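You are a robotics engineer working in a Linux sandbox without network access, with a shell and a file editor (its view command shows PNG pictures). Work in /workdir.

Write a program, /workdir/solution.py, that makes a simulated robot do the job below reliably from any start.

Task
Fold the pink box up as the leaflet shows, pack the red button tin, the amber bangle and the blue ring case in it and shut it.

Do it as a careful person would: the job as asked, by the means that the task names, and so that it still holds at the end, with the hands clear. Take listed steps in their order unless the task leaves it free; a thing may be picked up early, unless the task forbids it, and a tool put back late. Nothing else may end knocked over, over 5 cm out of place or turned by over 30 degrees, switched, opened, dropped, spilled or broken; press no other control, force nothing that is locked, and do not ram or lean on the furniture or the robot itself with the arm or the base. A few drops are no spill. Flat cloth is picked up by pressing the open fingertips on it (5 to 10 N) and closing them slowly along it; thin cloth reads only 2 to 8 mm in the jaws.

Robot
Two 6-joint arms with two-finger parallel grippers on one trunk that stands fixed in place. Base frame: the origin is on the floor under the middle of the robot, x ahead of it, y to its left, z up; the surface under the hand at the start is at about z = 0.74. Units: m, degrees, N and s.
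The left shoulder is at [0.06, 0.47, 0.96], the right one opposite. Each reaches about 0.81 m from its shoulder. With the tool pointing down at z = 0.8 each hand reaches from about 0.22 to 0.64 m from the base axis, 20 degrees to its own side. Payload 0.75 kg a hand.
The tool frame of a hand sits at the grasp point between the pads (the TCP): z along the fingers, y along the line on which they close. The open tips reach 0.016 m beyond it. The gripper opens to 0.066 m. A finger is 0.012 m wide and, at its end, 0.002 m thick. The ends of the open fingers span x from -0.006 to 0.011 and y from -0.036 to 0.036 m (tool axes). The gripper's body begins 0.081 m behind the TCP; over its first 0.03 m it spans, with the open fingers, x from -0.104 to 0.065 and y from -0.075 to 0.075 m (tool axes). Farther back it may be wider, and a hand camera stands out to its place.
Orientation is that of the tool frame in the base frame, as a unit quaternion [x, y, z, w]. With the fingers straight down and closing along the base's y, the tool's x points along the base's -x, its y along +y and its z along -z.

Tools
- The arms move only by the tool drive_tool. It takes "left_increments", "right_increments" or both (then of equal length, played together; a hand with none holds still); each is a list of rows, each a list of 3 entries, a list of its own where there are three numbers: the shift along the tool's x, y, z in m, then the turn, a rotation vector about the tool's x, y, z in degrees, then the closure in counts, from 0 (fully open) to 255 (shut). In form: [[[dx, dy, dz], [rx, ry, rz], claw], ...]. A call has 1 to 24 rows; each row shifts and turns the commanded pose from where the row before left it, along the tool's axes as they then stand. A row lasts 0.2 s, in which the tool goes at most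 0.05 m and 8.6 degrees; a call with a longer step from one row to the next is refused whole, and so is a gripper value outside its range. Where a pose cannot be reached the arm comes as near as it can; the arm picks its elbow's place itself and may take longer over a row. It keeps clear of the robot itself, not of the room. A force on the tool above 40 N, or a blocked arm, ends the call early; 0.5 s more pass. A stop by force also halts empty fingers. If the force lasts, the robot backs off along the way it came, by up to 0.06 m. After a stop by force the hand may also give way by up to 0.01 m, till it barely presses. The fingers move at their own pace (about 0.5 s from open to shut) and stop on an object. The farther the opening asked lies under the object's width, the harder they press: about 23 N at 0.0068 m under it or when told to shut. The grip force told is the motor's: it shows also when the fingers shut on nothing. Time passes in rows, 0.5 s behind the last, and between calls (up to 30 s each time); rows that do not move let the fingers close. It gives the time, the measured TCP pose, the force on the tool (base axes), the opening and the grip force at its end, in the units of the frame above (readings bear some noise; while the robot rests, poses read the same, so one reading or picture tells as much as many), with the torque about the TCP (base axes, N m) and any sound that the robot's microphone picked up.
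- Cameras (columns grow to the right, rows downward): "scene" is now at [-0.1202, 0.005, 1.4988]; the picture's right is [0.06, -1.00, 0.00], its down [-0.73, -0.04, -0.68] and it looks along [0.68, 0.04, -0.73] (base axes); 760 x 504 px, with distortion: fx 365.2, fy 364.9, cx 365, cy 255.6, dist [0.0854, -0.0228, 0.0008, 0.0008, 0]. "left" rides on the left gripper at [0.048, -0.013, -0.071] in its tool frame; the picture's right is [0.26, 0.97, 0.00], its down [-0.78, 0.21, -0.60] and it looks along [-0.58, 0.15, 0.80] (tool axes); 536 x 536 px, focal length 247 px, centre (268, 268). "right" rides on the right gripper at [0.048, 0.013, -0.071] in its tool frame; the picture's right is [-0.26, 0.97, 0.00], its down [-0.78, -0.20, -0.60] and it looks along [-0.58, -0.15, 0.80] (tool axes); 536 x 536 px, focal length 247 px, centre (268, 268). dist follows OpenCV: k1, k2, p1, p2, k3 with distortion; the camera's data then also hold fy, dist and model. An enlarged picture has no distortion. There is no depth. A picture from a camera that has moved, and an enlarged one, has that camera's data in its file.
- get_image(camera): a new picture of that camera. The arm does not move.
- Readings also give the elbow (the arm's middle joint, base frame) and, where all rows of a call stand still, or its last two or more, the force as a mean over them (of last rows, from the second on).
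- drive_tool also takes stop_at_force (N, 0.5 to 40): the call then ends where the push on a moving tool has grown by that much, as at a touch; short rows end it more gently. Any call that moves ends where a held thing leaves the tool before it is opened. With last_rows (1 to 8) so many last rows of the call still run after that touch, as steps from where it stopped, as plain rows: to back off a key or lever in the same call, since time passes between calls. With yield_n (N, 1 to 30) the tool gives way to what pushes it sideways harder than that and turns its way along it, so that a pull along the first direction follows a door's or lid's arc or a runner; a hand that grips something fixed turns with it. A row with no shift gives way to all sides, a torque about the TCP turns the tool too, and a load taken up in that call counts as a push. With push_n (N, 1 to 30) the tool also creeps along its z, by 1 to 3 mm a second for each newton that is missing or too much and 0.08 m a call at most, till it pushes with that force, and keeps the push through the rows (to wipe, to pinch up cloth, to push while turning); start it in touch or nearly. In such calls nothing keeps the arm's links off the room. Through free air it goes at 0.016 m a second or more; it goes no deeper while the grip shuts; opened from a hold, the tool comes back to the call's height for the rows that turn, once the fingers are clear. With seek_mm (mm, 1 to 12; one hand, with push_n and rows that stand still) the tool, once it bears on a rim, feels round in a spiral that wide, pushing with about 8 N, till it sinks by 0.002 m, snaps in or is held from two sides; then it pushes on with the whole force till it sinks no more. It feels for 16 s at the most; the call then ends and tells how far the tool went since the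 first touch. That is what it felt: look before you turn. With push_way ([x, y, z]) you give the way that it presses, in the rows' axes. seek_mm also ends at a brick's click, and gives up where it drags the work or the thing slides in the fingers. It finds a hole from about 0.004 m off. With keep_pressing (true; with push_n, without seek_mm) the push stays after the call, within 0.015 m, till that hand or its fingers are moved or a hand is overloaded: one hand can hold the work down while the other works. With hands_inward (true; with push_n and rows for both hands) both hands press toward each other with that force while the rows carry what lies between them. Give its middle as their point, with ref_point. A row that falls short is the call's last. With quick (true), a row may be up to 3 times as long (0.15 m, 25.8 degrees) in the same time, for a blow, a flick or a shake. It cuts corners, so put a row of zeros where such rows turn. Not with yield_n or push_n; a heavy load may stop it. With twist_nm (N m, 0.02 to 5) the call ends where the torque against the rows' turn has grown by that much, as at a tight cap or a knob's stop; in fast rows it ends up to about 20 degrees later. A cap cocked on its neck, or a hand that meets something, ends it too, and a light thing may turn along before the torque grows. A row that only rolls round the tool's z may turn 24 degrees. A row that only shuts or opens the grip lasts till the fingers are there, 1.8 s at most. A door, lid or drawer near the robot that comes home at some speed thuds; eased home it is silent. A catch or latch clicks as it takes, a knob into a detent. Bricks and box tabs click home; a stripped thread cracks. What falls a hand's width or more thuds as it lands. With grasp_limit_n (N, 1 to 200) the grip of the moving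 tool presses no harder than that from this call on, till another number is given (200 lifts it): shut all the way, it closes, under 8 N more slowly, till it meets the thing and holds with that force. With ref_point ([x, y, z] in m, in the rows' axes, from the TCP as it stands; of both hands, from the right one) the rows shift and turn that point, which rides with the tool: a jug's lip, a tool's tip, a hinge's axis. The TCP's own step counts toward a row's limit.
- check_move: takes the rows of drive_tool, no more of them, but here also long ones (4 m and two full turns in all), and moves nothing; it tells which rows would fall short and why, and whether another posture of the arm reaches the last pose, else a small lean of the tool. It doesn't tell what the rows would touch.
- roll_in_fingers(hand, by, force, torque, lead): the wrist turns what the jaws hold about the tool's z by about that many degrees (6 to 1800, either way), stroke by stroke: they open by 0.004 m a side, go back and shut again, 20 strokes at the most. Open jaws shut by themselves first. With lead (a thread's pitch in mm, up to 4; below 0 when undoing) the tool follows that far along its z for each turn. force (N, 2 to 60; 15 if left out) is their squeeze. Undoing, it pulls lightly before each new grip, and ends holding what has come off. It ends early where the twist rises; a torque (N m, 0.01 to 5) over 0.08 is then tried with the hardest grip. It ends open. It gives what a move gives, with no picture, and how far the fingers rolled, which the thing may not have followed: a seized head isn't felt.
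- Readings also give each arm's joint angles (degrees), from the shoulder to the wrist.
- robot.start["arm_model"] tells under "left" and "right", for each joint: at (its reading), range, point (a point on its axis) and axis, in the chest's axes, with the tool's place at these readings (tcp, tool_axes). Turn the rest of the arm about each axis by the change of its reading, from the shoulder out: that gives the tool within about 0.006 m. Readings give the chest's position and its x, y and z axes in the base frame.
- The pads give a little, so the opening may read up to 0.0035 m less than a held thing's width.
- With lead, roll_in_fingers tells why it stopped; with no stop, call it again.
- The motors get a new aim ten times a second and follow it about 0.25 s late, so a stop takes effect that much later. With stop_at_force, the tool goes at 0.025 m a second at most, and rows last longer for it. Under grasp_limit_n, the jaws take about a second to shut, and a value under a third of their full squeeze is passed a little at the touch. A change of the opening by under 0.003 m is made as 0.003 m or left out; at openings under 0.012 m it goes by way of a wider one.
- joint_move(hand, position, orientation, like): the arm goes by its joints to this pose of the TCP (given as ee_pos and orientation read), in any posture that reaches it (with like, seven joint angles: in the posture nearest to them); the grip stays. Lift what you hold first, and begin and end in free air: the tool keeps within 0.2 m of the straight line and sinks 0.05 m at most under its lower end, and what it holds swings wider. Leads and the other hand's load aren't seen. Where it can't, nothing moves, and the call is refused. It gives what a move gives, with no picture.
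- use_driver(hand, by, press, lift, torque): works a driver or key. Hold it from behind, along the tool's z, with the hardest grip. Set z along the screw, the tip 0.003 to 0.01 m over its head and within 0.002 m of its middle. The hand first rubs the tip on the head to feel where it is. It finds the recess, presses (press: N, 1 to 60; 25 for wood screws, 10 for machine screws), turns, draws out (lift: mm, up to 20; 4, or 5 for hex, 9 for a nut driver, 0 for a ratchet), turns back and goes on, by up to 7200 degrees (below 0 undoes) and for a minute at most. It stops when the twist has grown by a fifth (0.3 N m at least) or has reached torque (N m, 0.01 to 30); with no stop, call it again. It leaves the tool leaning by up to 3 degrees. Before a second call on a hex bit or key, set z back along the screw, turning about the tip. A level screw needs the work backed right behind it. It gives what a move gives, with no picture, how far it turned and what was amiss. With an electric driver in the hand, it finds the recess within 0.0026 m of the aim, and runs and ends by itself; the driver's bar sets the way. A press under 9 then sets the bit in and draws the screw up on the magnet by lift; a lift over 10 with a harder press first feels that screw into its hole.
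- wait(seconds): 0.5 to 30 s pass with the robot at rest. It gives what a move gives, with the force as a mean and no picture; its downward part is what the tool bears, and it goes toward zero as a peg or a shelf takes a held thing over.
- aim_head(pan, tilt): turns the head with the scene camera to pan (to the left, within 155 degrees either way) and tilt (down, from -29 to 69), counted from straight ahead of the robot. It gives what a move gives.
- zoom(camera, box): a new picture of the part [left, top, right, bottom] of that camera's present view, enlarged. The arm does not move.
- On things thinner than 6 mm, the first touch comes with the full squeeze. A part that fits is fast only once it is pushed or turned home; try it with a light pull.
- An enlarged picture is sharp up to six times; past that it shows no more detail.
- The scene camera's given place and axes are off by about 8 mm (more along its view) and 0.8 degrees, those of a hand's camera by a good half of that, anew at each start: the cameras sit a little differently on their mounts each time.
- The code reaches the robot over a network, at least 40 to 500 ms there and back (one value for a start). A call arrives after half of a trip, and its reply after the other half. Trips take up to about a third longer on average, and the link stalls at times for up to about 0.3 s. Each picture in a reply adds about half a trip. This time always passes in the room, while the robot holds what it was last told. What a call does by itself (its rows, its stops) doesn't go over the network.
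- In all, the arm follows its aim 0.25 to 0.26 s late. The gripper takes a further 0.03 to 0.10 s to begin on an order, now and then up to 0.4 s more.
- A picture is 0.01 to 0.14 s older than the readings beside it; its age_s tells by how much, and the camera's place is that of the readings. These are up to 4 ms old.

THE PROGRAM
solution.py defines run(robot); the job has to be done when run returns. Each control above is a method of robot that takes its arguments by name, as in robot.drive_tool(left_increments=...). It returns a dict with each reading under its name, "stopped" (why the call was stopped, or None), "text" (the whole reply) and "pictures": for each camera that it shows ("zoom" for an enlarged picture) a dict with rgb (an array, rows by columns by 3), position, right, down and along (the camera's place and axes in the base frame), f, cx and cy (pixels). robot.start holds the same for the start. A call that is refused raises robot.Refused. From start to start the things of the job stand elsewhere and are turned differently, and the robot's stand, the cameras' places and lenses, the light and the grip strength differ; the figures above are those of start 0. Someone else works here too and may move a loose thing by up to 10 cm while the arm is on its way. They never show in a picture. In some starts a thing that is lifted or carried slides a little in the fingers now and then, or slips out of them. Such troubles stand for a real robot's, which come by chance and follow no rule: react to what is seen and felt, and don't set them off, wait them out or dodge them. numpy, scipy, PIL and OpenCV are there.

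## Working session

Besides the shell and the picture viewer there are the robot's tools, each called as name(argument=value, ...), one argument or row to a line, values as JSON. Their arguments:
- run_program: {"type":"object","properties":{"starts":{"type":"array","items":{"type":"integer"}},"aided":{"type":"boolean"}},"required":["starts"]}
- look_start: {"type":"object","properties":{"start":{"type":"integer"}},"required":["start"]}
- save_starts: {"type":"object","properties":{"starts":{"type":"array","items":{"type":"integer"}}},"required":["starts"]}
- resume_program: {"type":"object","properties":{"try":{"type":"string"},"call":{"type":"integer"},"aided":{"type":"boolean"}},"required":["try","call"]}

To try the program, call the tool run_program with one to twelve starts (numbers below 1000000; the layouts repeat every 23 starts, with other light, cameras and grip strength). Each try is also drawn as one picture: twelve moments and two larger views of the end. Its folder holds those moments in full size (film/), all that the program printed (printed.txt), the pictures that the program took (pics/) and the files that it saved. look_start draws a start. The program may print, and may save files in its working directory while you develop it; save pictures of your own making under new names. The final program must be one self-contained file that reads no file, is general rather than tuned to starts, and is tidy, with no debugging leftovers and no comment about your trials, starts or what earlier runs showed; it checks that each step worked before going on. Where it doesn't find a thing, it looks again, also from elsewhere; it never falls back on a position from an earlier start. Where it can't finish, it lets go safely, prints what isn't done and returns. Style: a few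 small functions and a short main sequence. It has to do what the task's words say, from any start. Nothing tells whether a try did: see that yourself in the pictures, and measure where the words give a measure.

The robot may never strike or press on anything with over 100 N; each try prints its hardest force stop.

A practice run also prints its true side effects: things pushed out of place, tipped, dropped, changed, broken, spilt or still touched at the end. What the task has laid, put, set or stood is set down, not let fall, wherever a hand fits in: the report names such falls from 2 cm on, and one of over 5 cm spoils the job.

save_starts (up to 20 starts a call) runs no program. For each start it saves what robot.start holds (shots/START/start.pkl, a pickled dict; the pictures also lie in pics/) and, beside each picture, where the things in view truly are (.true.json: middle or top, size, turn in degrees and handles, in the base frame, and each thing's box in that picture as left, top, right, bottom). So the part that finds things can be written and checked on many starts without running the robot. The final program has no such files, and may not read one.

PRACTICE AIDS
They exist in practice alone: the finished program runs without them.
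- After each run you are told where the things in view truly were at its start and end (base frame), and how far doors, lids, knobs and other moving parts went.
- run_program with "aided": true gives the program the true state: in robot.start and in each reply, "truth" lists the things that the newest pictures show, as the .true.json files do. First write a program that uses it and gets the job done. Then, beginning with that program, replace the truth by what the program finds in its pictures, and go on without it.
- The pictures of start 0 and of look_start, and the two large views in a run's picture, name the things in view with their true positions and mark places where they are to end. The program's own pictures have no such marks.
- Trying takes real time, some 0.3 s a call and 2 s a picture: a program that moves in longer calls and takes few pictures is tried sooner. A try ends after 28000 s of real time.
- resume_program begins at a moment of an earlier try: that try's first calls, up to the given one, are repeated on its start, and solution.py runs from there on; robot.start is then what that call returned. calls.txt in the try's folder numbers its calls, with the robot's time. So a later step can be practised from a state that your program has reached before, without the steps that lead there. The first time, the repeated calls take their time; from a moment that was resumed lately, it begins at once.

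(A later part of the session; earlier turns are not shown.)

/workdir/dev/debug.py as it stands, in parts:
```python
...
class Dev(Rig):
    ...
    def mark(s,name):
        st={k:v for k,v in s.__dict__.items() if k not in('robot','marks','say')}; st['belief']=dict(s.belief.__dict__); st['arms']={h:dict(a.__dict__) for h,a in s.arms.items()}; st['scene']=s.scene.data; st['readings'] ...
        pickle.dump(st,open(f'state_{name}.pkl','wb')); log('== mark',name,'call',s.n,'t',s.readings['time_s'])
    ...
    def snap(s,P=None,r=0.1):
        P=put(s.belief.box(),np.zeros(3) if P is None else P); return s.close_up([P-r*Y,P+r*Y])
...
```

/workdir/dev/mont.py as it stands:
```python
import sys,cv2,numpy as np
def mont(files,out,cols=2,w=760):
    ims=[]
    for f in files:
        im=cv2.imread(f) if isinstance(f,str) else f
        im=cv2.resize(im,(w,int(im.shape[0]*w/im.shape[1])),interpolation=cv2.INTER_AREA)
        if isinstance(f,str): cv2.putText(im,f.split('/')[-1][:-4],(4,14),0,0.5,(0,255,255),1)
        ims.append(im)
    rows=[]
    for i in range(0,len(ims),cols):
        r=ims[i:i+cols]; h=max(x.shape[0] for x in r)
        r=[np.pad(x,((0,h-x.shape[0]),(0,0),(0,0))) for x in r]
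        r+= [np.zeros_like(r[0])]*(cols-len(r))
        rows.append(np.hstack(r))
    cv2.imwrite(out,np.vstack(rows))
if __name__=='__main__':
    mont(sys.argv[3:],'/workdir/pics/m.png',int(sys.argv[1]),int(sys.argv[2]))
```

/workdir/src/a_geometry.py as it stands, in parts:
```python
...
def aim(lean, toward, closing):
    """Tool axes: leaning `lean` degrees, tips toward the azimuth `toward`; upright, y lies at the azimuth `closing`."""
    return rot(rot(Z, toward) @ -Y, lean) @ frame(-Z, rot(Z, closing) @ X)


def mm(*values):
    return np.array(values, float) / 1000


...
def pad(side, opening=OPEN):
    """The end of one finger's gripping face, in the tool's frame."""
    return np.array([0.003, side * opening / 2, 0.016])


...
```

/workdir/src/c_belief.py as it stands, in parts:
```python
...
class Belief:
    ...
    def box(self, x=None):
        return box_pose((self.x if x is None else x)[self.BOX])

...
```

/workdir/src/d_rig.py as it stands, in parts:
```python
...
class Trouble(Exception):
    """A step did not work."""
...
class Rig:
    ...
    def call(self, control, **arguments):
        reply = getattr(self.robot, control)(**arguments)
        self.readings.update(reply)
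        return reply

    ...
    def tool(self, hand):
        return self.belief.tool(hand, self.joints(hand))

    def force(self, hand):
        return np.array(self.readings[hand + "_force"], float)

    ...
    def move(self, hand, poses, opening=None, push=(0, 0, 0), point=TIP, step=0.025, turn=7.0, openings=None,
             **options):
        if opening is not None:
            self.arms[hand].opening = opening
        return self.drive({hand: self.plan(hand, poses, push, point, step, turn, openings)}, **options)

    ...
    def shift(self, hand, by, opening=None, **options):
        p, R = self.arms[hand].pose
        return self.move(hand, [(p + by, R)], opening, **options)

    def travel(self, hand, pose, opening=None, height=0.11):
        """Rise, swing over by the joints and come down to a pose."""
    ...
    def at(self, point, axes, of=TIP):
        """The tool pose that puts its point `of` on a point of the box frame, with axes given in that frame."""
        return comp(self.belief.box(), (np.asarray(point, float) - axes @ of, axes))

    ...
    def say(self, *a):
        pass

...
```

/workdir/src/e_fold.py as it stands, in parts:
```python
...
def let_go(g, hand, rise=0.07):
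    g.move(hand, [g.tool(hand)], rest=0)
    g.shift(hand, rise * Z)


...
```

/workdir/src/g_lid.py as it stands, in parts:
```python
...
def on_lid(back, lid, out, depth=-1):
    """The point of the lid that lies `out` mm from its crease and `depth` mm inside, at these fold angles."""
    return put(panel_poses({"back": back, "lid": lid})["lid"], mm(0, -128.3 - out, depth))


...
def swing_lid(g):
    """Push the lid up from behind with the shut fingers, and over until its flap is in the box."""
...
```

```bash
cd /workdir && cat src/e_fold.py src/f_front.py src/g_lid.py; cat dev/debug.py dev/mk.sh dev/last.sh dev/m.sh
```

```text
# ---------------------------------------------------------------- sliding the box about


def leaning(hand, point, closing, least=0):
    """Tool axes in the base frame that lean away from the shoulder just enough to reach a point."""
    d = point - shoulder(hand)
    for lean in range(least, 42, 3):
        axes = aim(lean, np.degrees(np.arctan2(d[1], d[0])), closing)
        if joints_for(hand, (point - axes @ TIP, axes))[1] > 0.025:
            break
    return axes


def slide(g, spots, goal, force=6):
    """Press a fingertip of each hand on its spot of the flat card and slide the box to (x, y, yaw)."""
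    start = g.belief.x[Belief.BOX].copy()
    count = int(np.abs((goal - start) * [1, 1, 0.3]).max() / 0.008) + 2
    boxes = [box_pose(start + t * (goal - start)) for t in np.linspace(0, 1, count)]
    ways, tips = {}, {}
    for hand, spot in spots.items():
        points = [put(box, spot) for box in boxes]
        axes = leaning(hand, max(points, key=lambda p: np.linalg.norm(p - shoulder(hand))), 90)
        tips[hand] = lowest(axes, 0)
        ways[hand] = [(p - axes @ tips[hand], axes) for p in points]
        g.travel(hand, (ways[hand][0][0] + 0.008 * Z, axes), 0)
    g.drive({hand: g.plan(hand, way[:1], -force * Z, tips[hand]) for hand, way in ways.items()})
    before = {hand: put(g.tool(hand), tips[hand]) for hand in spots}
    for hand in spots:
        g.say("pressed", hand, tips[hand])
    plans = {}
    for hand, way in ways.items():
        d = way[-1][0] - way[0][0]
        level = (before[hand][2] - TABLE - 0.002) * Z
        push = force * (0.3 * d / max(np.linalg.norm(d), 0.005) - Z)
        plans[hand] = g.plan(hand, [(p + level, R) for p, R in way], push, tips[hand])
    g.drive(plans, rest=2)
    for hand in spots:
        g.say("slid", hand, tips[hand])
    g.drive({hand: g.plan(hand, [g.tool(hand)]) for hand in spots})
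    g.drive({hand: g.plan(hand, [(g.tool(hand)[0] + 0.03 * Z, g.tool(hand)[1])]) for hand in spots})
    g.belief.x[Belief.BOX] = goal
    g.belief.doubt_box(0.01)


# ---------------------------------------------------------------- folding a flat panel up


class Pinch:
    """One hand astride a crease: one finger presses beside it, the other takes the panel up by its edge."""

    FORCE, SQUEEZE = 22, 8

    def __init__(self, g, hand, name, along, width, side):
        self.g, self.hand, self.width, self.side = g, hand, width, side
        _, at, self.out, _ = PANELS[name]
        self.crease = at + along * abs(np.cross(Z, self.out))
        self.foot, self.opening, self.tilt, self.flat, self.height = self.crease, OPEN, 0, -2.2, 0.002
        self.extra = 0

    def pose(self, tilt, opening=OPEN, lift=0.0):
        axes = rot(np.cross(self.out, Z), tilt) @ frame(-Z, self.side * self.out)
        lift += self.height + 0.0021 * max(np.sin(np.radians(tilt)), 0)
        return self.g.at(self.foot + lift * Z, axes, pad(-self.side, opening))

    def press(self, tilts, widths, force=FORCE, turn=2, **options):
        """Go through these tilts and openings about the pressing finger, and make up for any force that it lacks."""
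        g, hand = self.g, self.hand
        if g.move(hand, list(map(self.pose, tilts, widths)), push=-(force + self.extra) * Z,
                  point=pad(-self.side, widths[-1]), turn=turn, **options):
            self.extra = np.clip(self.extra + 0.8 * (force - g.force(hand)[2]), -4, 15)
        self.tilt, self.opening = tilts[-1], g.opening(hand)
        self.foot = g.where(hand, pad(-self.side, self.opening)) * [1, 1, 0]

    def level(self):
        """Feel for the table with one finger and for the card with the other, to learn the tilt at which both touch."""
        g, hand, wide = self.g, self.hand, self.opening
        outer = pad(self.side, wide)
        g.move(hand, [self.pose(-4.5, wide, 0.0015)], push=-3 * Z, point=outer, step=0.002)
        table = g.where(hand, outer)[2]
        self.press([0], [wide], 18)
        self.height = g.where(hand, pad(-self.side, wide))[2]
        self.flat = np.degrees((table - g.where(hand, outer)[2]) / wide)

    def shut(self, tilt, least, ahead=0.0):
        """Close the jaws a step about the pressing finger; tells how far they went."""
        before, self.g.arms[self.hand].opening = self.opening, max(self.opening - 0.013, least)
        self.press([tilt], [max(before - ahead, least)], grasp_limit_n=self.SQUEEZE, rest=2)
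        self.g.say(f" b{tilt:.1f} x{self.extra:.0f}", self.hand, pad(self.side, self.opening))
        return before - self.opening

    def lift(self, gap, most):
        """Hold the edge by friction and tilt the hand; tells whether the edge stayed where it was on the finger."""
        for tilt in np.linspace(4, most, 7):
            if self.shut(tilt, gap) > 0.007:
                return False
        self.g.call("wait", seconds=6)
        return True

    def wipe(self, gap, most, goal):
        """Let the edge slide up the closing finger, and bend the panel over with it."""
        tilts = np.linspace(self.tilt, most, 9)
        across = np.linspace(np.arccos(np.clip((self.opening - gap) / self.width, 0, 1)), np.pi / 2, 9)
        last = gap * np.sin(np.radians(goal)) / np.sin(np.radians(goal - most))
        tilts, widths = [*tilts, most], [*(gap * np.cos(np.radians(tilts)) + self.width * np.cos(across) + 0.001), last]
        self.g.arms[self.hand].opening = self.opening
        for part in (slice(1, 3), slice(3, 6), slice(6, 9), slice(9, 10)):
            self.press(tilts[part], widths[part], turn=3, openings=widths[part], grasp_limit_n=12, rest=2)
            self.g.say(f"wiped x{self.extra:.0f}", self.hand, pad(self.side, self.opening))
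            if self.opening > widths[part][-1] + 0.009:
                break
        self.g.call("wait", seconds=8)

    def stroke(self, angle, most=46, goal=138):
        """Bend the panel on from the angle at which it rests, and let it go."""
        g, hand = self.g, self.hand
        span = 0.004 + self.width * np.cos(np.radians(angle)) + angle / 15000
        gap = min(OPEN - span, 0.024)
        self.foot, self.opening = self.crease - gap * self.out, min(gap + span, OPEN)
        g.travel(hand, self.pose(-2, self.opening, 0.065), self.opening)
        g.settle(hand, [self.pose(-4.5 if angle < 5 else -1.5, self.opening, 0.008)])
        if angle < 5:
            self.level()
        self.press([self.flat + min(angle / 6 - 0.8, 1.5)], [self.opening], step=0.002)
        self.shut(self.tilt, gap, 0.004)
        if (angle > 33 or not self.lift(gap, most)) and angle > 18:
            self.wipe(gap, most, goal)
        g.say("held")
        g.arms[hand].opening, self.extra = min(g.opening(hand) + 0.004, OPEN), 0
        self.press([self.tilt], [OPEN], 10, openings=[OPEN], grasp_limit_n=200, rest=2)
        g.shift(hand, 0.065 * Z)


# ---------------------------------------------------------------- ears


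def hold(g, hand, spot, axes, force=12):
    """Press the card down with the shut fingers, and stay."""
    tip = lowest(axes, 0)
    g.travel(hand, g.at(spot + 0.008 * Z, axes, tip), 0)
    g.move(hand, [g.at(spot, axes, tip)], push=-force * Z, point=tip, step=0.003)


def let_go(g, hand, rise=0.07):
    g.move(hand, [g.tool(hand)], rest=0)
    g.shift(hand, rise * Z)


def reachable(hand, poses, spare=0.015):
    return all(joints_for(hand, pose)[1] > spare for pose in poses)


def comfort(hand, poses):
    """How far the worst joint stays from the end of its range along these poses, in degrees."""
    q, spare = joints_for(hand, poses[0])[0], []
    for pose in poses:
        q = joints_for(hand, pose, q)[0]
        spare.append(min((q - LOW).min(), (HIGH - q).min()))
    return min(spare)


def take_edge(g, hand, pose, wide=0.034):
    """Come down astride the top edge of a standing panel and grip it."""
    g.travel(hand, (pose[0] - 0.035 * pose[1][:, 2], pose[1]), wide, height=0.09)
    g.settle(hand, [pose], within=0.002)
    g.grip(hand, 0, grasp_limit_n=15, rest=6)


def leave_edge(g, hand, wide=0.02):
    g.grip(hand, wide, grasp_limit_n=200, rest=2)
    g.shift(hand, -0.04 * g.arms[hand].pose[1][:, 2])


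def carry(g, hand, wall, goal, keep=False):
    """Slide the box to (x, y, yaw) by one of its standing side walls; `keep` keeps hold of it."""
    s = 1 if wall == "far" else -1
    top = put(panel_poses(g.belief.angles)[wall], mm(s * 118, 0, 0))
    start = g.belief.x[Belief.BOX].copy()
    boxes = [box_pose(start + t * (goal - start)) for t in np.linspace(0, 1, 5)]
    ways = [[comp(box, (top - axes @ TIP, axes)) for box in boxes] for axes in (aim(0, 0, 180), aim(0, 0, 0))]
    way = max(ways, key=lambda way: min(comfort(hand, way), 10))
    take_edge(g, hand, way[0])
    g.settle(hand, way[1:], within=0.002, step=0.012, turn=3)
    g.belief.x[Belief.BOX] = goal
    g.belief.doubt_box(0.006)
    if not keep:
        leave_edge(g, hand, 0.034)


def fold_ear(g, wall, end, goal=145, radius=0.036):
    """Grip the ear by its top edge, turn it well past square about its crease and let it come back."""
    s, e = (1 if wall == "far" else -1), (1 if end == "front" else -1)
    name = f"{wall} {end} ear"

    def pose(angle, flip):
        way = rot(Z, s * e * angle) @ (e * Y)
        return g.at(mm(s * 86.3, e * 72.7, 36) + radius * way, frame(-Z, flip * np.cross(Z, way)))

    turns = np.linspace(g.belief.angles[name], goal, 12)
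    flip = max((1, -1), key=lambda flip: comfort("right", [pose(angle, flip) for angle in turns]))
    first = pose(turns[0], flip)
    spot = put(panel_poses(g.belief.angles)[name], mm(s * 124, e * 72.7, 0) + e * radius * Y)
    take_edge(g, "right", g.at(spot * [1, 1, 0] + 0.036 * Z, g.belief.box()[1].T @ first[1]))
    g.say("gripped", "right")
    g.move("right", [pose(angle, flip) for angle in turns], rest=2)
    g.say("turned", "right")
    g.call("wait", seconds=5)
    g.move("right", [pose(angle, flip) for angle in np.linspace(goal, 85, 5)], rest=0)
    leave_edge(g, "right")


# ---------------------------------------------------------------- the front wall


class Fork:
    """The left hand astride the front wall, closing along the box's length.

    A step is the place of one fingertip (y, z), the hand's lean out over the front and its opening, in mm and degrees.
    """

    def __init__(self, g, across=0):
        self.g, self.across = g, across

    def pose(self, side, y, z, lean, opening):
        return self.g.at(mm(self.across, y, z), rot(X, -lean) @ frame(-Z, Y), pad(side, opening / 1000))

    def come(self, side, *steps):
        self.g.travel("left", self.pose(side, *steps[0]), steps[0][3] / 1000, height=0.13)
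        self.g.settle("left", [self.pose(side, *step) for step in steps[1:]], within=0.0015)

    def go(self, side, *steps, press=0, rest=2, **options):
        self.g.move("left", [self.pose(side, *step) for step in steps], openings=[step[3] / 1000 for step in steps],
                    push=-press * Z, point=pad(side, steps[-1][3] / 1000), step=0.008, turn=3, rest=rest, **options)
        self.g.say("fork", "left", pad(side, self.g.opening("left")))

    def lift(self, *angles):
        """Carry the front's free edge on the outer finger, from one angle of the wall to another."""
        steps = []
        for angle in np.linspace(*angles, 9):
            lean = np.clip(88 - angle, 4, 40)
            a, b = np.radians([angle, lean + 5])
            steps.append((76 + 108 * np.cos(a) - 18 * np.sin(b), max(108 * np.sin(a) - 18 * np.cos(b), 2), lean, 40))
        self.go(1, *steps)


def start_front(g, station):
    """Tip the box by its far wall to get a finger under the front, and bend that up far enough to stay off the table."""
    carry(g, "right", "far", station, keep=True)
    held, fork = g.arms["right"].pose, Fork(g, 55)
    g.move("right", [(held[0] + 0.024 * Z, held[1])], step=0.006, rest=2)
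    g.say("tipped", "right")
    fork.come(1, (215, 25, 40, 40), (200, 4, 40, 40))
    fork.go(1, (174, 3, 40, 40))
    g.move("right", [held], push=-7 * Z, step=0.006)
    fork.lift(6, 42)
    g.call("wait", seconds=5)
    fork.lift(42, 14)
    fork.go(1, (205, 14, 40, 40), (215, 60, 40, 40))
    g.move("right", [held], rest=0)
    leave_edge(g, "right", 0.034)


def crease_top(g):
    """Stand the front up, then press it flat with the inner finger while the outer one folds its top up."""
    fork = Fork(g)
    fork.come(1, (215, 40, 40, 40), (200, 6, 40, 40))
    fork.lift(10, 86)
    g.call("wait", seconds=5)
    fork.go(-1, (68, 80, 2, 44), (96, 55, 0, 44))
    fork.go(-1, (101, 32, 0, 42), (110, 20, 0, 40))
    fork.go(-1, (115, 10, 0, 36), (116, 2, 0, 34), press=8)
    fork.go(-1, (116, 2, 0, 20), press=12)
    fork.go(-1, (116, 2, -16, 13), press=12, grasp_limit_n=14)
    g.call("wait", seconds=8)
    fork.go(-1, (116, 2, -4, 50), press=6, grasp_limit_n=200)
    fork.go(-1, (108, 25, 0, 56), (100, 60, 0, 66), (100, 100, 0, 66))


def roll_front(g):
    """The inner finger brings the front up by its bent top, then rolls the inner wall down while the outer one backs it."""
    fork = Fork(g)
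    fork.come(-1, (180, 75, 46, 42), (152, 40, 46, 42))
    fork.go(-1, (140, 38, 46, 42), (126, 48, 46, 42), (112, 57, 46, 42), (95, 64, 46, 42))
    fork.go(-1, (76, 67, 46, 42))
    fork.go(-1, (60, 66, 46, 42))
    fork.go(1, (78, 34, 46, 42))
    fork.go(1, (77, 30, 40, 42), press=2)
    fork.go(1, (77, 28, 34, 42), press=4)
    fork.go(1, (77, 26, 28, 40), press=5, grasp_limit_n=20)
    fork.go(1, (77, 24, 22, 36), press=5)
    fork.go(1, (77, 22, 12, 26), press=4)
    fork.go(1, (77, 22, 2, 16), press=4)
    g.mark("rolled")
    fork.go(1, (77, 19, 4, 10), rest=2)
    fork.go(1, (77, 19, 3, 0), press=6, rest=3, grasp_limit_n=200)
    fork.go(1, (77, 19, 0, 0), press=12, rest=3)
    fork.go(1, (77, 19, -2, 0), press=18, rest=3)
    fork.go(1, (77, 19, -4, 0), press=24, rest=3)
    fork.go(1, (77, 19, -4, 0), press=30, rest=3)
    g.snap(mm(0, 60, 20), 0.1)
    g.move("left", [g.tool("left")])
    leave_edge(g, "left", 0.03)


# ---------------------------------------------------------------- the lid


def on_lid(back, lid, out, depth=-1):
    """The point of the lid that lies `out` mm from its crease and `depth` mm inside, at these fold angles."""
    return put(panel_poses({"back": back, "lid": lid})["lid"], mm(0, -128.3 - out, depth))


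def raise_lid(g, angle=56):
    """Lift the lid by its flap, so that it stays off the table."""
    def pose(angle):
        return g.at(on_lid(angle, 0, 142 + min(angle / 3, 3), 30), rot(X, -0.82 * angle) @ aim(0, 0, 90))

    take_edge(g, "right", pose(0))
    g.move("right", [pose(a) for a in np.linspace(0, angle, 9)], step=0.015, rest=2)
    g.say("raised", "right")
    g.call("wait", seconds=5)
    g.move("right", [pose(a) for a in np.linspace(angle, 30, 4)], step=0.015, rest=0)
    leave_edge(g, "right")
    g.belief.expect("back", 0.62 * (angle - 12), 8)


def swing_lid(g):
    """Push the lid up from behind with the shut fingers, and over until its flap is in the box."""
    def go(*steps, **options):
        g.move("right", [g.at(p, aim(lean, 90, 90), pad(0) + 0.002 * Y) for p, lean in steps], step=0.012, turn=3, rest=2, **options)
        g.say("lid", "right")

    def under(angle, clear=0.0):
        return on_lid(angle, 0, 142) + 0.03 * rot(X, 33) @ -Z - clear * Y, 55

    start = g.belief.angles["back"]
    g.travel("right", g.at(under(start, 0.03)[0], aim(55, 90, 90)), 0, height=0.2)
    go(*(under(a) for a in np.linspace(start, 50, 4)))
    go((on_lid(62, 0, 112), 55), (on_lid(76, 0, 100), 52))
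    go((on_lid(84, 4, 70), 48), (on_lid(90, 10, 50), 46))
    for lid, out in ((25, 54), (38, 60), (50, 68), (62, 80), (72, 92)):
        go((on_lid(90, lid, out), 55 - lid / 4))
    g.mark("ajar")
    go((on_lid(90, 77, 100), 35))
    go((on_lid(90, 82, 106), 35))
    g.move("left", [g.tool("left")], rest=0)
    g.shift("left", mm(0, 40, 40))
    go((on_lid(90, 86, 112), 35))
    go((on_lid(90, 90, 118), 35), push=-4 * Z)
    go((on_lid(90, 90, 118), 35), push=-10 * Z)
    g.snap(mm(0, 0, 20), 0.12)
    let_go(g, "right", 0.1)
import pickle, traceback, time
np.set_printoptions(precision=4, suppress=True, linewidth=170)
LOG = open('log.txt', 'w')
def log(*a): print(*a, file=LOG); LOG.flush()
NAMES={'front wall':'front','wall top':'top','inner wall':'inner','back wall':'back','lid':'lid','lid flap':'flap','left side':'far','right side':'near','left front ear':'far front ear','left back ear':'far back ear','right front ear':'near front ear','right back ear':'near back ear','left lid wing':'far wing','right lid wing':'near wing'}
def short(k): return k if ' ' not in k else k[0]+''.join(w[0] for w in k.split()[1:]).upper()
def overlay(pic,camera,ang):
    im=pic.data['rgb'][...,::-1].copy()
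    for k,T in panel_poses(ang).items(): cv2.polylines(im,[np.round(np.clip(pic.project(camera,put(T,PANELS[k][3])),-4000,4000)*8).astype(np.int32)],True,(0,255,0),1,cv2.LINE_AA,3)
    return im
class Dev(Rig):
    def __init__(s,robot):
        s.T={}; s.last={}; s.n=0; s.marks={}; s.k=0
        if robot.start['time_s']>0:
            st=pickle.load(open('/workdir/dev/state.pkl','rb')); s.__dict__.update(st); s.belief=Belief(); s.belief.__dict__.update(st['belief']); s.scene=Picture(st['scene']); s.arms={h:Arm(None) for h in HANDS}; [s.arms[h].__dict__.update(st['arms'][h]) for h in HANDS]; [a.__dict__.update(opening=OPEN*(1-a.__dict__.pop('claw')/255)) for a in s.arms.values() if 'claw' in a.__dict__]; s.robot=robot; s.readings.update(robot.start); s.marks={}
        else: super().__init__(robot)
        s.note(robot.start)
    def note(s,r):
        for t in r.get('truth',[]): s.T[t['name'].replace('pink box ','')]=t
    def call(s,c,**a):
        r=super().call(c,**a); s.n+=1; s.note(r)
        if r.get('stopped'): log('   STOP',s.n,r['stopped'][:110])
        for l in r['text'].split('\n'):
            if any(w in l for w in('sound','heard','click','thud','short')): log('   TEXT',s.n,l[:150])
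        return r
    def mark(s,name):
        st={k:v for k,v in s.__dict__.items() if k not in('robot','marks','say')}; st['belief']=dict(s.belief.__dict__); st['arms']={h:dict(a.__dict__) for h,a in s.arms.items()}; st['scene']=s.scene.data; st['readings']={k:v for k,v in s.readings.items() if k!='pictures'}
        pickle.dump(st,open(f'state_{name}.pkl','wb')); log('== mark',name,'call',s.n,'t',s.readings['time_s'])
    def true_angles(s): return {NAMES[k]:t['now'] for k,t in s.T.items() if k in NAMES}
    def cheat(s,box=False):
        for k,a in s.true_angles().items(): s.belief.expect(k,a,0.3)
        if box: b=s.T['pink box']; s.belief.x[Belief.BOX]=*b['centre'][:2],np.radians((b['yaw']+360)%360-180)
    def track(s):
        s.say('see'); s.cheat(True); s.belief.x[36:38]-=s.off
    def say(s,tag,h=None,F=TIP):
        b=s.T.get('pink box'); B=s.belief.box(); o=f'{s.n} {tag:7s}'
        if h:
            T=comp(inv(B),s.tool(h)); o+=f" {h[0]} {(put(T,F)*1000).round(1)} F{(B[1].T@s.force(h)).round(0)} op{s.opening(h)*1000:.0f}/{s.readings[h+'_gripper_force']:.0f}"
        o+=' '+' '.join(f'{short(k)}={v:.0f}' if abs(v)>9 else f'{short(k)}={v}' for k,v in s.true_angles().items() if abs(v)>2.5 and abs(v-s.last.get(k,0))>0.7); s.last=s.true_angles()
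        if b: o+=f" box{((np.array(b['centre'])-B[0])*1000).round().astype(int)}{(b['yaw']-np.degrees(s.belief.x[38]))%360-180:.0f} {b['tilt'] or ''}"
        log(o)
    def snap(s,P=None,r=0.1):
        P=put(s.belief.box(),np.zeros(3) if P is None else P); return s.close_up([P-r*Y,P+r*Y])
def run(robot):
    g=Dev(robot)
    try: main(g)
    except Exception: log(traceback.format_exc()[-800:])
    g.mark('end')
def calibrate(g):
    g.cheat(True)
    g.move('left',[(np.array([0.28,0.3,1.0]),aim(0,0,90))]); g.move('right',[(np.array([0.28,-0.4,1.0]),aim(0,0,90))],rest=2)
    n=[g.look(reaches=(40,30,20,12,8,5,3,3))]
    for h,s in(('right',-1),('left',1)):
        for p,R in(([-70,60*s,110],aim(15,-90*s,90)),([-50,40*s,90],aim(35,-110*s,90-50*s)),([20,50*s,80],aim(25,-20*s,90-90*s))):
            g.move(h,[g.at(mm(*p),R)],rest=3); n.append(g.look(h,reaches=(50,40,30,20,12,8,5,3,3)))
        g.move(h,[(np.array([0.3,0.3*s,0.95]),aim(0,0,90))])
    g.off=np.array(g.T['pink box']['centre'][:2])-g.belief.x[36:38]
    g.say(f'cal{n}'); g.mark('cal')
#!/bin/bash
cat /workdir/src/[a-y]_*.py /workdir/dev/debug.py - > /workdir/solution.py
#!/bin/bash
cd /workdir; d=$(ls -d runs/* | tail -1); cat $d/log.txt; ls $d/pics 2>/dev/null | grep png | grep -v 000_ | sed "s/.png//" | tr "\n" " "
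#!/bin/bash
# m.sh cols width [ids]: montage of the last run's pictures
cd /workdir; d=$(ls -d runs/* | tail -1); c=$1; w=$2; shift 2
if [ $# = 0 ]; then f=$(ls $d/pics/*.png | grep -v /000_); else f=$(for i in "$@"; do ls $d/pics/${i}_*.png; done); fi
python3 dev/mont.py $c $w $f
```

```bash
cd /workdir && cat runs/058_start5/log.txt | tail -32; ls runs/058_start5 runs/058_start5/pics | tr '\n' ' '; echo; cat runs/053_start5/log.txt | tail -25; cat dev/env.py
```

```text
657 wiped x2 r [  63.5 -213.6   13. ] F[-4. -5. 14.] op5/21 fW=150 box[-1  1  1]0 
658 held    fW=149 box[-1  1  1]0 
662 see     fW=87 box[-5  3  1]-2 
671 see      box[-4  2  1]0 
673 hold    l [ 2.3 74.  55.5] F[-2.  3. 16.] op0/26  box[-4  1  1]0 
677 gripped r [ 52.5 -77.   36.6] F[-0. -1.  4.] op1/17 nFE=91 front=90 box[-3  1  1]0 
678 turned  r [ 73.4 -42.   36.3] F[-4. -5.  0.] op1/17 fBE=156 box[-4  1  1]0 
683 see     fBE=85 box[-3  1  1]0 
687 gripped r [-50.7 -75.2  36.7] F[-1. -3.  5.] op1/18 nBE=87 box[-4  1  1]0 
688 turned  r [-71.7 -40.2  36.3] F[-0.  1.  1.] op2/17 nBE=157 nFE=90 box[-4  0  1]0 
693 see     near=90 nBE=86 box[-4  0  1]0 
695 see      box[-4  1  1]0 
== mark wings call 695 t 1586.1
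699 raised  r [   1.8 -164.3  180.7] F[-4. -5.  1.] op1/17 lid=13 flap=77 box[-3  1  1]1 
== mark raised call 703 t 1611.6
705 lid     r [   8.5 -190.3  125.4] F[ 1. -2.  1.] op0/26 front=90 lid=62 flap=85 box[2 7 1]1 
706 lid     r [   2.9 -116.2  148.9] F[-3. -2.  1.] op0/26 lid=56 box[2 7 1]1 
707 lid     r [ 11.7 -75.3 110.5] F[ -8. -13.  13.] op0/25 nBE=94 back=43 lid=72 box[6 8 1]2 
708 lid     r [ 21.5 -71.8 110.6] F[ -7. -20.  17.] op0/26 nBE=99 nFE=91 back=44 fFE=91 box[12 11  1]5 
709 lid     r [ 33.9 -67.5 110.8] F[ -7. -23.  18.] op0/25 nBE=104 back=45 lid=70 box[20 14  1]9 
710 lid     r [ 48.3 -62.  111. ] F[ -5. -28.  20.] op0/26 nBE=110 back=46 lid=70 box[28 18  1]13 
   STOP 711 stopped in row 4 (right hand): the arm was blocked (hand on something outside); the commanded pose is now the 
711 lid     r [ 65.4 -58.9 109.6] F[3. 1. 1.] op0/26  box[37 22  1]19 
712 lid     r [-1.4 13.7 93. ] F[-3. -2. -0.] op0/26 nBE=94 inner=97 back=19 lid=36 fBE=94 far=89 box[-15 219   1]-4 
== mark ajar call 712 t 1635.9
713 lid     r [-0.9 23.6 87.3] F[-2. -2.  1.] op0/26 back=20 lid=38 box[-15 219   1]-4 
714 lid     r [-0.9 31.8 80.1] F[-2. -3.  0.] op0/27 back=21 lid=38 box[-15 220   1]-4 
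717 lid     r [-0.9 37.4 73. ] F[-3. -2.  1.] op0/26 fFE=90 box[-15 220   1]-4 
718 lid     r [-2.8 40.9 59.6] F[-1. -3.  2.] op0/26 lid=38 box[-15 220   1]-4 
719 lid     r [-5.7 37.2 52.9] F[ 0. -0.  1.] op0/26 back=21 lid=36 box[-15 220   1]-4 
725 see     back=18 front=90 lid=34 box[-16 221   1]-4 
== mark end call 725 t 1661.0
runs/058_start5: calls.txt film film.png log.txt pics printed.txt solution.py state_ajar.pkl state_end.pkl state_raised.pkl state_wings.pkl  runs/058_start5/pics: 720_zoom.json 720_zoom.png 735_zoom.json 735_zoom.png 744_zoom.json 744_zoom.png 757_zoom.json 757_zoom.png 767_zoom.json 767_zoom.png 769_zoom.json 769_zoom.png 795_zoom.json 795_zoom.png 800_zoom.json 800_zoom.png 
671 held     box[-6  1  1]-2 
674 see     fW=12 box[-8  1  1]-2 
== mark wings call 674 t 1485.0
676 hold    l [ 0.7 71.7 57.4] F[-3.  4. 24.] op0/26 nFE=91 front=90 box[-4  1  1]0 
683 raised  r [   1.7 -162.   184. ] F[-1. -5.  0.] op1/17 nBE=86 lid=13 flap=75 box[-4  1  1]0 
688 see     nBE=86 flap=83 fBE=85 box[-4  1  1]0 
== mark raised call 688 t 1522.9
   STOP 689 stopped in row 22 (right hand): the force on the tool passed its limit at 91 N (the readings are from after th
   STOP 690 stopped in row 3 (right hand): the force on the tool passed its limit at 60 N (the readings are from after the
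690 lid     r [   2.7 -278.3    7.7] F[-2. -1.  7.] op0/0 nFE=90 front=90 box[-4  0  1]0 
691 lid     r [   2.1 -115.   150.3] F[-0. -3.  1.] op0/0 back=67 lid=8.7 box[-3 -1  6]0 4
692 lid     r [  2.5 -68.8 105.8] F[-2. -2.  2.] op0/0 nBE=90 back=89 lid=7.4 fBE=90 box[-3 -1  6]0 3
693 lid     r [  4.6 -56.5 106.4] F[-1. -4.  2.] op0/0 nFE=91 back=90 front=90 lid=18 box[-3  0  7]0 4
694 lid     r [  5.4 -42.5 104.2] F[-2. -5.  1.] op0/0 lid=33 box[-2 -1  9]0 6
695 lid     r [  4.9 -26.5 101.3] F[-1. -4.  2.] op0/0 lid=48 box[-2 -1  9]0 6
696 lid     r [ 2.7 -7.2 96.1] F[-1. -3.  2.] op0/0 lid=57 box[-3  3  1]-1 
697 lid     r [ 9.5  7.5 91.8] F[ -3. -10.   9.] op0/0 nFE=91 front=90 lid=62 flap=85 box[ 4 10  1]-1 
== mark ajar call 697 t 1546.2
698 lid     r [16.7 15.6 91.7] F[ -5. -17.  18.] op0/1 fBE=92 box[13 16  1]0 
699 lid     r [22.8 23.2 91.8] F[ -6. -23.  24.] op0/1 nBE=104 flap=87 fBE=104 box[20 22  1]0 
702 lid     r [ 6.  34.5 69.4] F[-1. -3.  2.] op0/0 nBE=90 nFE=90 front=90 lid=79 flap=6.8 fW=3.7 fBE=90 box[ 9 30  1]-3 
703 lid     r [ 5.5 38.2 56.7] F[-1. -5.  4.] op0/0 lid=88 box[ 8 32  1]-3 
704 lid     r [ 5.4 37.9 55.9] F[ 3.  0. 12.] op0/0  box[ 8 33  1]-3 
710 see     back=86 lid=48 flap=18 box[ 8 34  1]-2 
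== mark end call 710 t 1571.3
import os,json,sys,glob;os.chdir('/tmp')
for f in sorted(glob.glob('/workdir/src/[a-y]_*.py'))+['/workdir/dev/debug.py']: exec(compile(open(f).read(),f,'exec'))
os.chdir('/workdir'); sys.path.insert(0,'/workdir/dev')
from mont import mont
def load(f):
    c=json.load(open(f+'.json')); c={k:(np.array(v) if isinstance(v,list) else v) for k,v in c.items()}
    c['rgb']=cv2.imread(f+'.png')[...,::-1].copy(); return c
def body(op=OPEN):
    def box(x0,x1,y0,y1,b0,b1):
        g=np.stack(np.meshgrid(np.linspace(x0,x1,int((x1-x0)/6)+2),np.linspace(y0,y1,int((y1-y0)/6)+2),np.linspace(b0,b1,int((b1-b0)/6)+2)),-1).reshape(-1,3); g[:,2]=16-g[:,2]; return g/1000
    P={'rail':box(-35,35,-77,77,90,140),'cube':box(30,66,-20,20,68,100),'d405':box(-118,-35,-25,25,120,180),'wrist':box(-35,35,-35,35,140,250)}
    P['fing']=np.vstack([finger(s,op,l)[4:] for s in(1,-1) for l in np.arange(0.001,0.075,0.004)])
    return P
def gap(A,B,oa=0,ob=0):
    from scipy.spatial import cKDTree
    a,b=body(oa),body(ob); r=min((cKDTree(put(A,p)).query(put(B,q))[0].min(),k,l) for k,p in a.items() for l,q in b.items()); return round(r[0]*1000),r[1],r[2]
def cardgap(A,ang,op=0,skip=()):
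    from scipy.spatial import cKDTree
    out={}
    for k,T in panel_poses(ang).items():
        if k in skip: continue
        o=PANELS[k][3]; c=o.mean(0); t=cKDTree(put(T,np.vstack([c+(RIMS[k][0]-c)*f for f in np.linspace(0.05,1,12)])))
        for l,q in body(op).items():
            d=t.query(put(A,q))[0].min()*1000
            if d<8: out[short(k)+':'+l]=round(d)
    return out
```

View /workdir/pics/leaf.png

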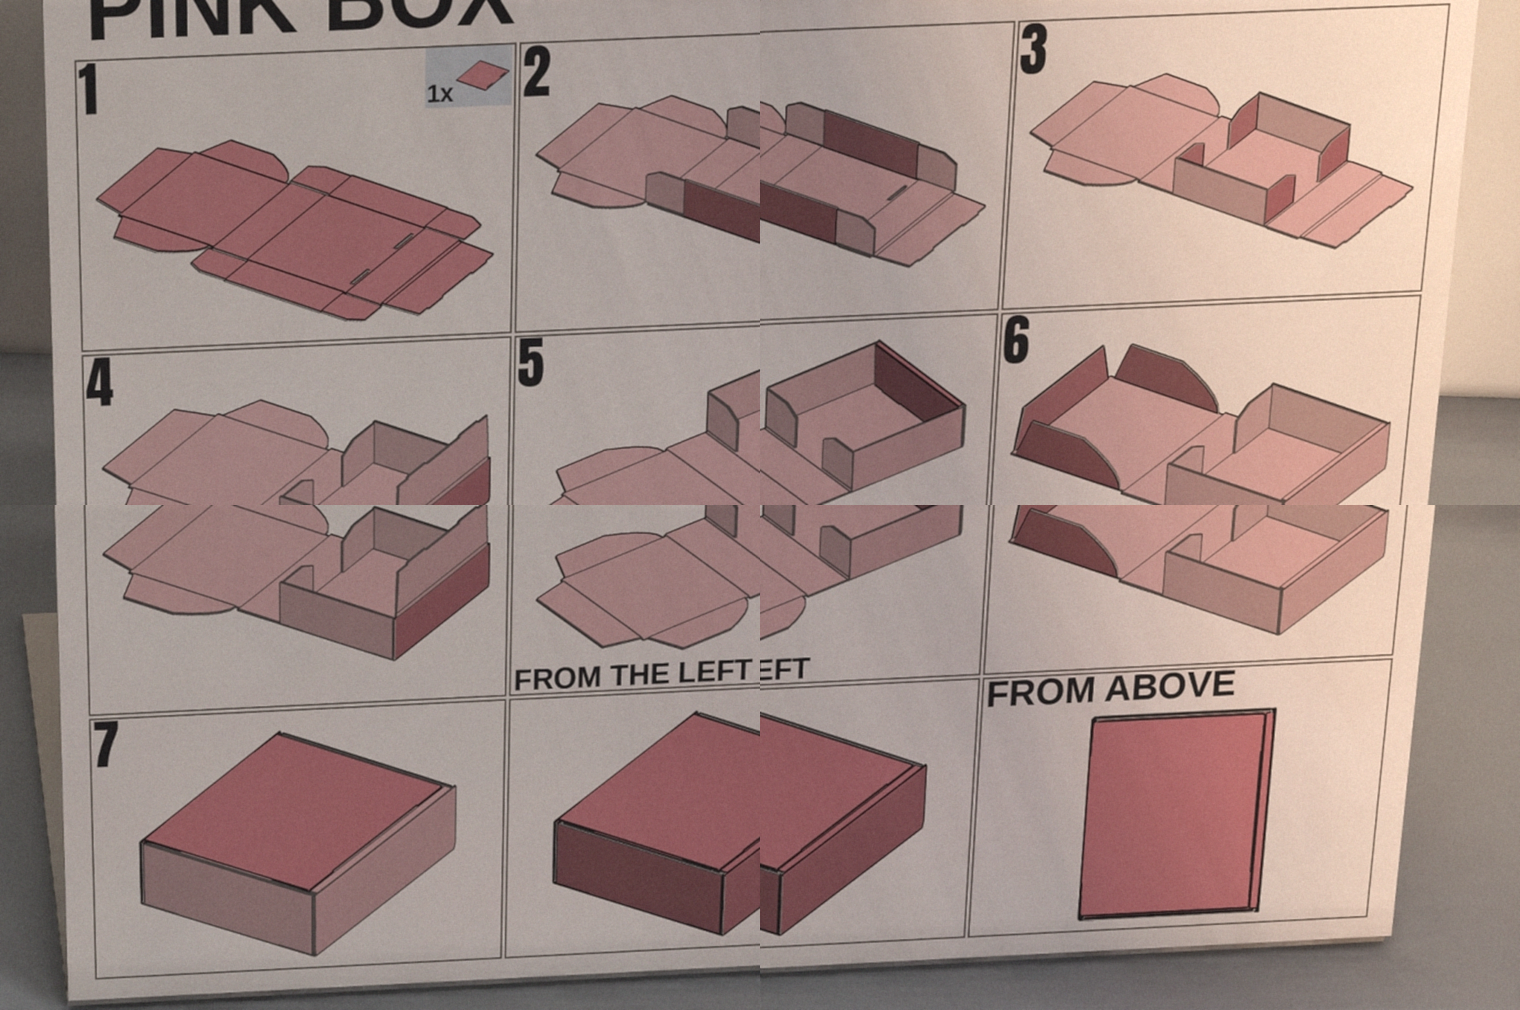

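```bash
cd /workdir && cp runs/058_start5/state_raised.pkl dev/state.pkl && python3 - <<'E'
import re
s=open('src/g_lid.py').read()
a=s.index('def swing_lid')
s=s[:a]+'''def swing_lid(g):
    """Push the lid up from behind with the shut fingers, and over until its flap is in the box."""
    def go(*steps, **options):
        g.move("right", [g.at(p, aim(lean, 90, 90), pad(0) + 0.002 * Y) for p, lean in steps], step=0.012, turn=3, rest=2, **options)
        g.snap(mm(0, -30, 50), 0.16)
        g.say("lid", "right")
        if np.linalg.norm(g.force("right")) > 20:
            raise Trouble("the lid jams")

    g.travel("right", g.at(mm(0, -300, 14), aim(42, 90, 90)), 0, height=0.2)
    go((mm(0, -260, 14), 42))
    go((mm(0, -225, 34), 47))
    go((mm(0, -185, 75), 54))
    go((on_lid(62, 0, 106), 55), (on_lid(76, 0, 96), 52))
    go((on_lid(84, 4, 70), 48), (on_lid(90, 10, 50), 46))
    g.mark("upright")
    for lid, out in ((25, 54), (38, 60), (50, 68), (62, 80), (72, 92)):
        go((on_lid(90, lid, out), 55 - lid / 4))
    g.mark("ajar")
    go((on_lid(90, 77, 100), 35))
    go((on_lid(90, 82, 106), 35))
    g.move("left", [g.tool("left")], rest=0)
    g.shift("left", mm(0, 40, 40))
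    go((on_lid(90, 86, 112), 35))
    go((on_lid(90, 90, 118), 35), push=-4 * Z)
    go((on_lid(90, 90, 118), 35), push=-10 * Z)
    let_go(g, "right", 0.1)
'''
open('src/g_lid.py','w').write(s)
E
dev/mk.sh <<'E'
def main(g):
    g.snap(mm(0,-100,30),0.22); g.say('start')
    swing_lid(g)
    g.call('wait',seconds=10); g.snap(mm(0,0,30),0.14); g.say('end')
E
```

```text
(no output)
```

resume_program(
  try="058_start5",
  call=703,
  aided=true,
)

```text
start 5: the program ran to its end; ended at 1645 s after 24 calls; force stops 0; side effects: flat box front is still touched; flat box lid is still touched; flat box flap is still touched; picture: runs/059_start5/film.png
truly, at the start (base frame, m): pink box middle [0.416, -0.016, 0.741], turned 178.0 degrees; red button tin middle [0.443, 0.259, 0.749], turned -97.0 degrees; pink box inside top [0.416, -0.017, 0.742], turned 178.0 degrees; amber bangle middle [0.56, 0.279, 0.749], turned -93.0 degrees; blue ring case middle [0.59, 0.191, 0.752], turned 130.0 degrees; pink box right side middle [0.303, -0.012, 0.741], turned to -0.0 degrees (shut 90.0, open 0.0); pink box right back ear middle [0.3, -0.114, 0.741], turned to 0.0 degrees (shut 90.0, open 0.0); pink box inner wall middle [0.421, 0.144, 0.741], turned to -0.0 degrees (shut 90.0, open 0.0); small folded orange t-shirt middle [0.44, 0.485, 0.771], turned -89.0 degrees; pink box wall top middle [0.42, 0.115, 0.741], turned to -0.0 degrees (shut 90.0, open 0.0); pink box right front ear middle [0.307, 0.09, 0.741], turned to -0.0 degrees (shut 90.0, open 0.0); pink box back wall middle [0.412, -0.118, 0.741], turned to -0.0 degrees (shut 90.0, open 0.0); pink box right lid wing middle [0.307, -0.215, 0.741], turned to 0.0 degrees (shut 90.0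, open 0.0); small folded blue t-shirt middle [0.443, 0.489, 0.75], turned -91.0 degrees; pink box front wall middle [0.419, 0.086, 0.741], turned to -0.0 degrees (shut 90.0, open 0.0); pink box lid middle [0.409, -0.215, 0.741], turned to 0.0 degrees (shut 90.0, open 0.0)
truly, at the end (base frame, m): pink box middle [0.366, -0.045, 0.741], turned -178.0 degrees; red button tin middle [0.443, 0.259, 0.749], turned -97.0 degrees; amber bangle middle [0.56, 0.279, 0.749], turned -93.0 degrees; blue ring case middle [0.59, 0.191, 0.752], turned 130.0 degrees; pink box wall top middle [0.363, 0.028, 0.794], turned to 81.5 degrees (shut 90.0, open 0.0); pink box lid middle [0.366, -0.054, 0.822], turned to 65.8 degrees (shut 90.0, open 0.0); pink box lid flap middle [0.364, 0.022, 0.831], turned to 84.0 degrees (shut 90.0, open 0.0); pink box front wall middle [0.363, 0.031, 0.768], turned to 89.7 degrees (shut 90.0, open 0.0); pink box inner wall middle [0.364, 0.025, 0.769], turned to 97.7 degrees (shut 90.0, open 0.0); pink box right front ear middle [0.307, 0.026, 0.767], turned to 89.6 degrees (shut 90.0, open 0.0); pink box left lid wing middle [0.449, -0.04, 0.805], turned to 87.9 degrees (shut 90.0, open 0.0); pink box right lid wing middle [0.283, -0.046, 0.805], turned to 88.1 degrees (shut 90.0, open 0.0); pink box back wall middle [0.369, -0.12, 0.768], turned to 90.9 degrees (shut 90.0, open 0.0); pink box right back ear middle [0.31, -0.114, 0.767], turned to 101.7 degrees (shut 90.0, open 0.0); pink box right side middle [0.28, -0.048, 0.768], turned to 90.0 degrees (shut 90.0, open 0.0); box leaflet middle [0.759, -0.13, 0.873], turned -97.0 degrees
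truly, parts that move: pink box right side turns from 90 (shut) to 0 (open) degrees: -0 at the start, -0 to 90 on the way, 90 at the end; pink box right back ear turns from 90 (shut) to 0 (open) degrees: 0 at the start, 0 to 156.8 on the way, 101.7 at the end; pink box inner wall turns from 90 (shut) to 0 (open) degrees: -0 at the start, -0 to 97.7 on the way, 97.7 at the end; pink box wall top turns from 90 (shut) to 0 (open) degrees: -0 at the start, -0 to 81.5 on the way, 81.5 at the end; pink box right front ear turns from 90 (shut) to 0 (open) degrees: -0 at the start, -0 to 90 on the way, 89.6 at the end; pink box back wall turns from 90 (shut) to 0 (open) degrees: -0 at the start, -0.1 to 90.9 on the way, 90.9 at the end; pink box right lid wing turns from 90 (shut) to 0 (open) degrees: 0 at the start, 0 to 88.1 on the way, 88.1 at the end; pink box front wall turns from 90 (shut) to 0 (open) degrees: -0 at the start, -0 to 90.5 on the way, 89.7 at the end
```

```bash
cd /workdir && dev/last.sh; dev/m.sh 4 400
```

```text
704 start   nBE=87 flap=84 box[-3  1  1]0 
707 lid     r [  -1.4 -259.6   11.1] F[-1. -0.  1.] op0/26  box[-3  1  1]0 
709 lid     r [   0.7 -225.9   31. ] F[ 0. -0. -2.] op0/26  box[-3  1  1]0 
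711 lid     r [   1.3 -186.4   71.7] F[-1. -0. -2.] op0/26 back=38 lid=5.5 box[-3  1  1]0 
713 lid     r [   2.9 -115.   144.4] F[-1. -3. -1.] op0/26 front=90 lid=8.8 box[-3  0  3]0 1
715 lid     r [  3.4 -69.9 104.9] F[-3. -2.  2.] op0/26 back=90 front=90 lid=7.8 fBE=90 box[-3  0  2]0 1
== mark upright call 715 t 1631.2
717 lid     r [  6.1 -57.3 105.5] F[-1. -2.  2.] op0/26 front=90 lid=19 box[-3  0  3]0 1
719 lid     r [  6.4 -43.9 104.3] F[-2. -4.  2.] op0/26 lid=32 box[-3  0  3]0 2
721 lid     r [  5.4 -27.6 101.3] F[-1. -4.  2.] op0/26 lid=46 box[-3  0  4]0 2
723 lid     r [ 4.8 -7.6 95.8] F[-2. -4.  1.] op0/26 front=90 lid=58 fW=88 box[-3  0  2]0 1
725 lid     r [ 8.6  6.5 89.6] F[ -5. -11.   9.] op0/26 lid=66 box[-2  1  1]1 
== mark ajar call 725 t 1642.1
727 lid     r [16.8 12.2 89.5] F[ -6. -16.  16.] op0/25  box[5 5 1]2 
Traceback (most recent call last):
  File "solution.py", line 1012, in run
    try: main(g)
         ~~~~^^^
  File "solution.py", line 1027, in main
    swing_lid(g)
    ~~~~~~~~~^^^
  File "solution.py", line 959, in swing_lid
    go((on_lid(90, 77, 100), 35))
    ~~^^^^^^^^^^^^^^^^^^^^^^^^^^^
  File "solution.py", line 947, in go
    raise Trouble("the lid jams")
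<run_path>.Trouble: the lid jams

== mark end call 727 t 1644.1
780_zoom 784_zoom 786_zoom 788_zoom 790_zoom 792_zoom 794_zoom 796_zoom 798_zoom 800_zoom 802_zoom 804_zoom 
```

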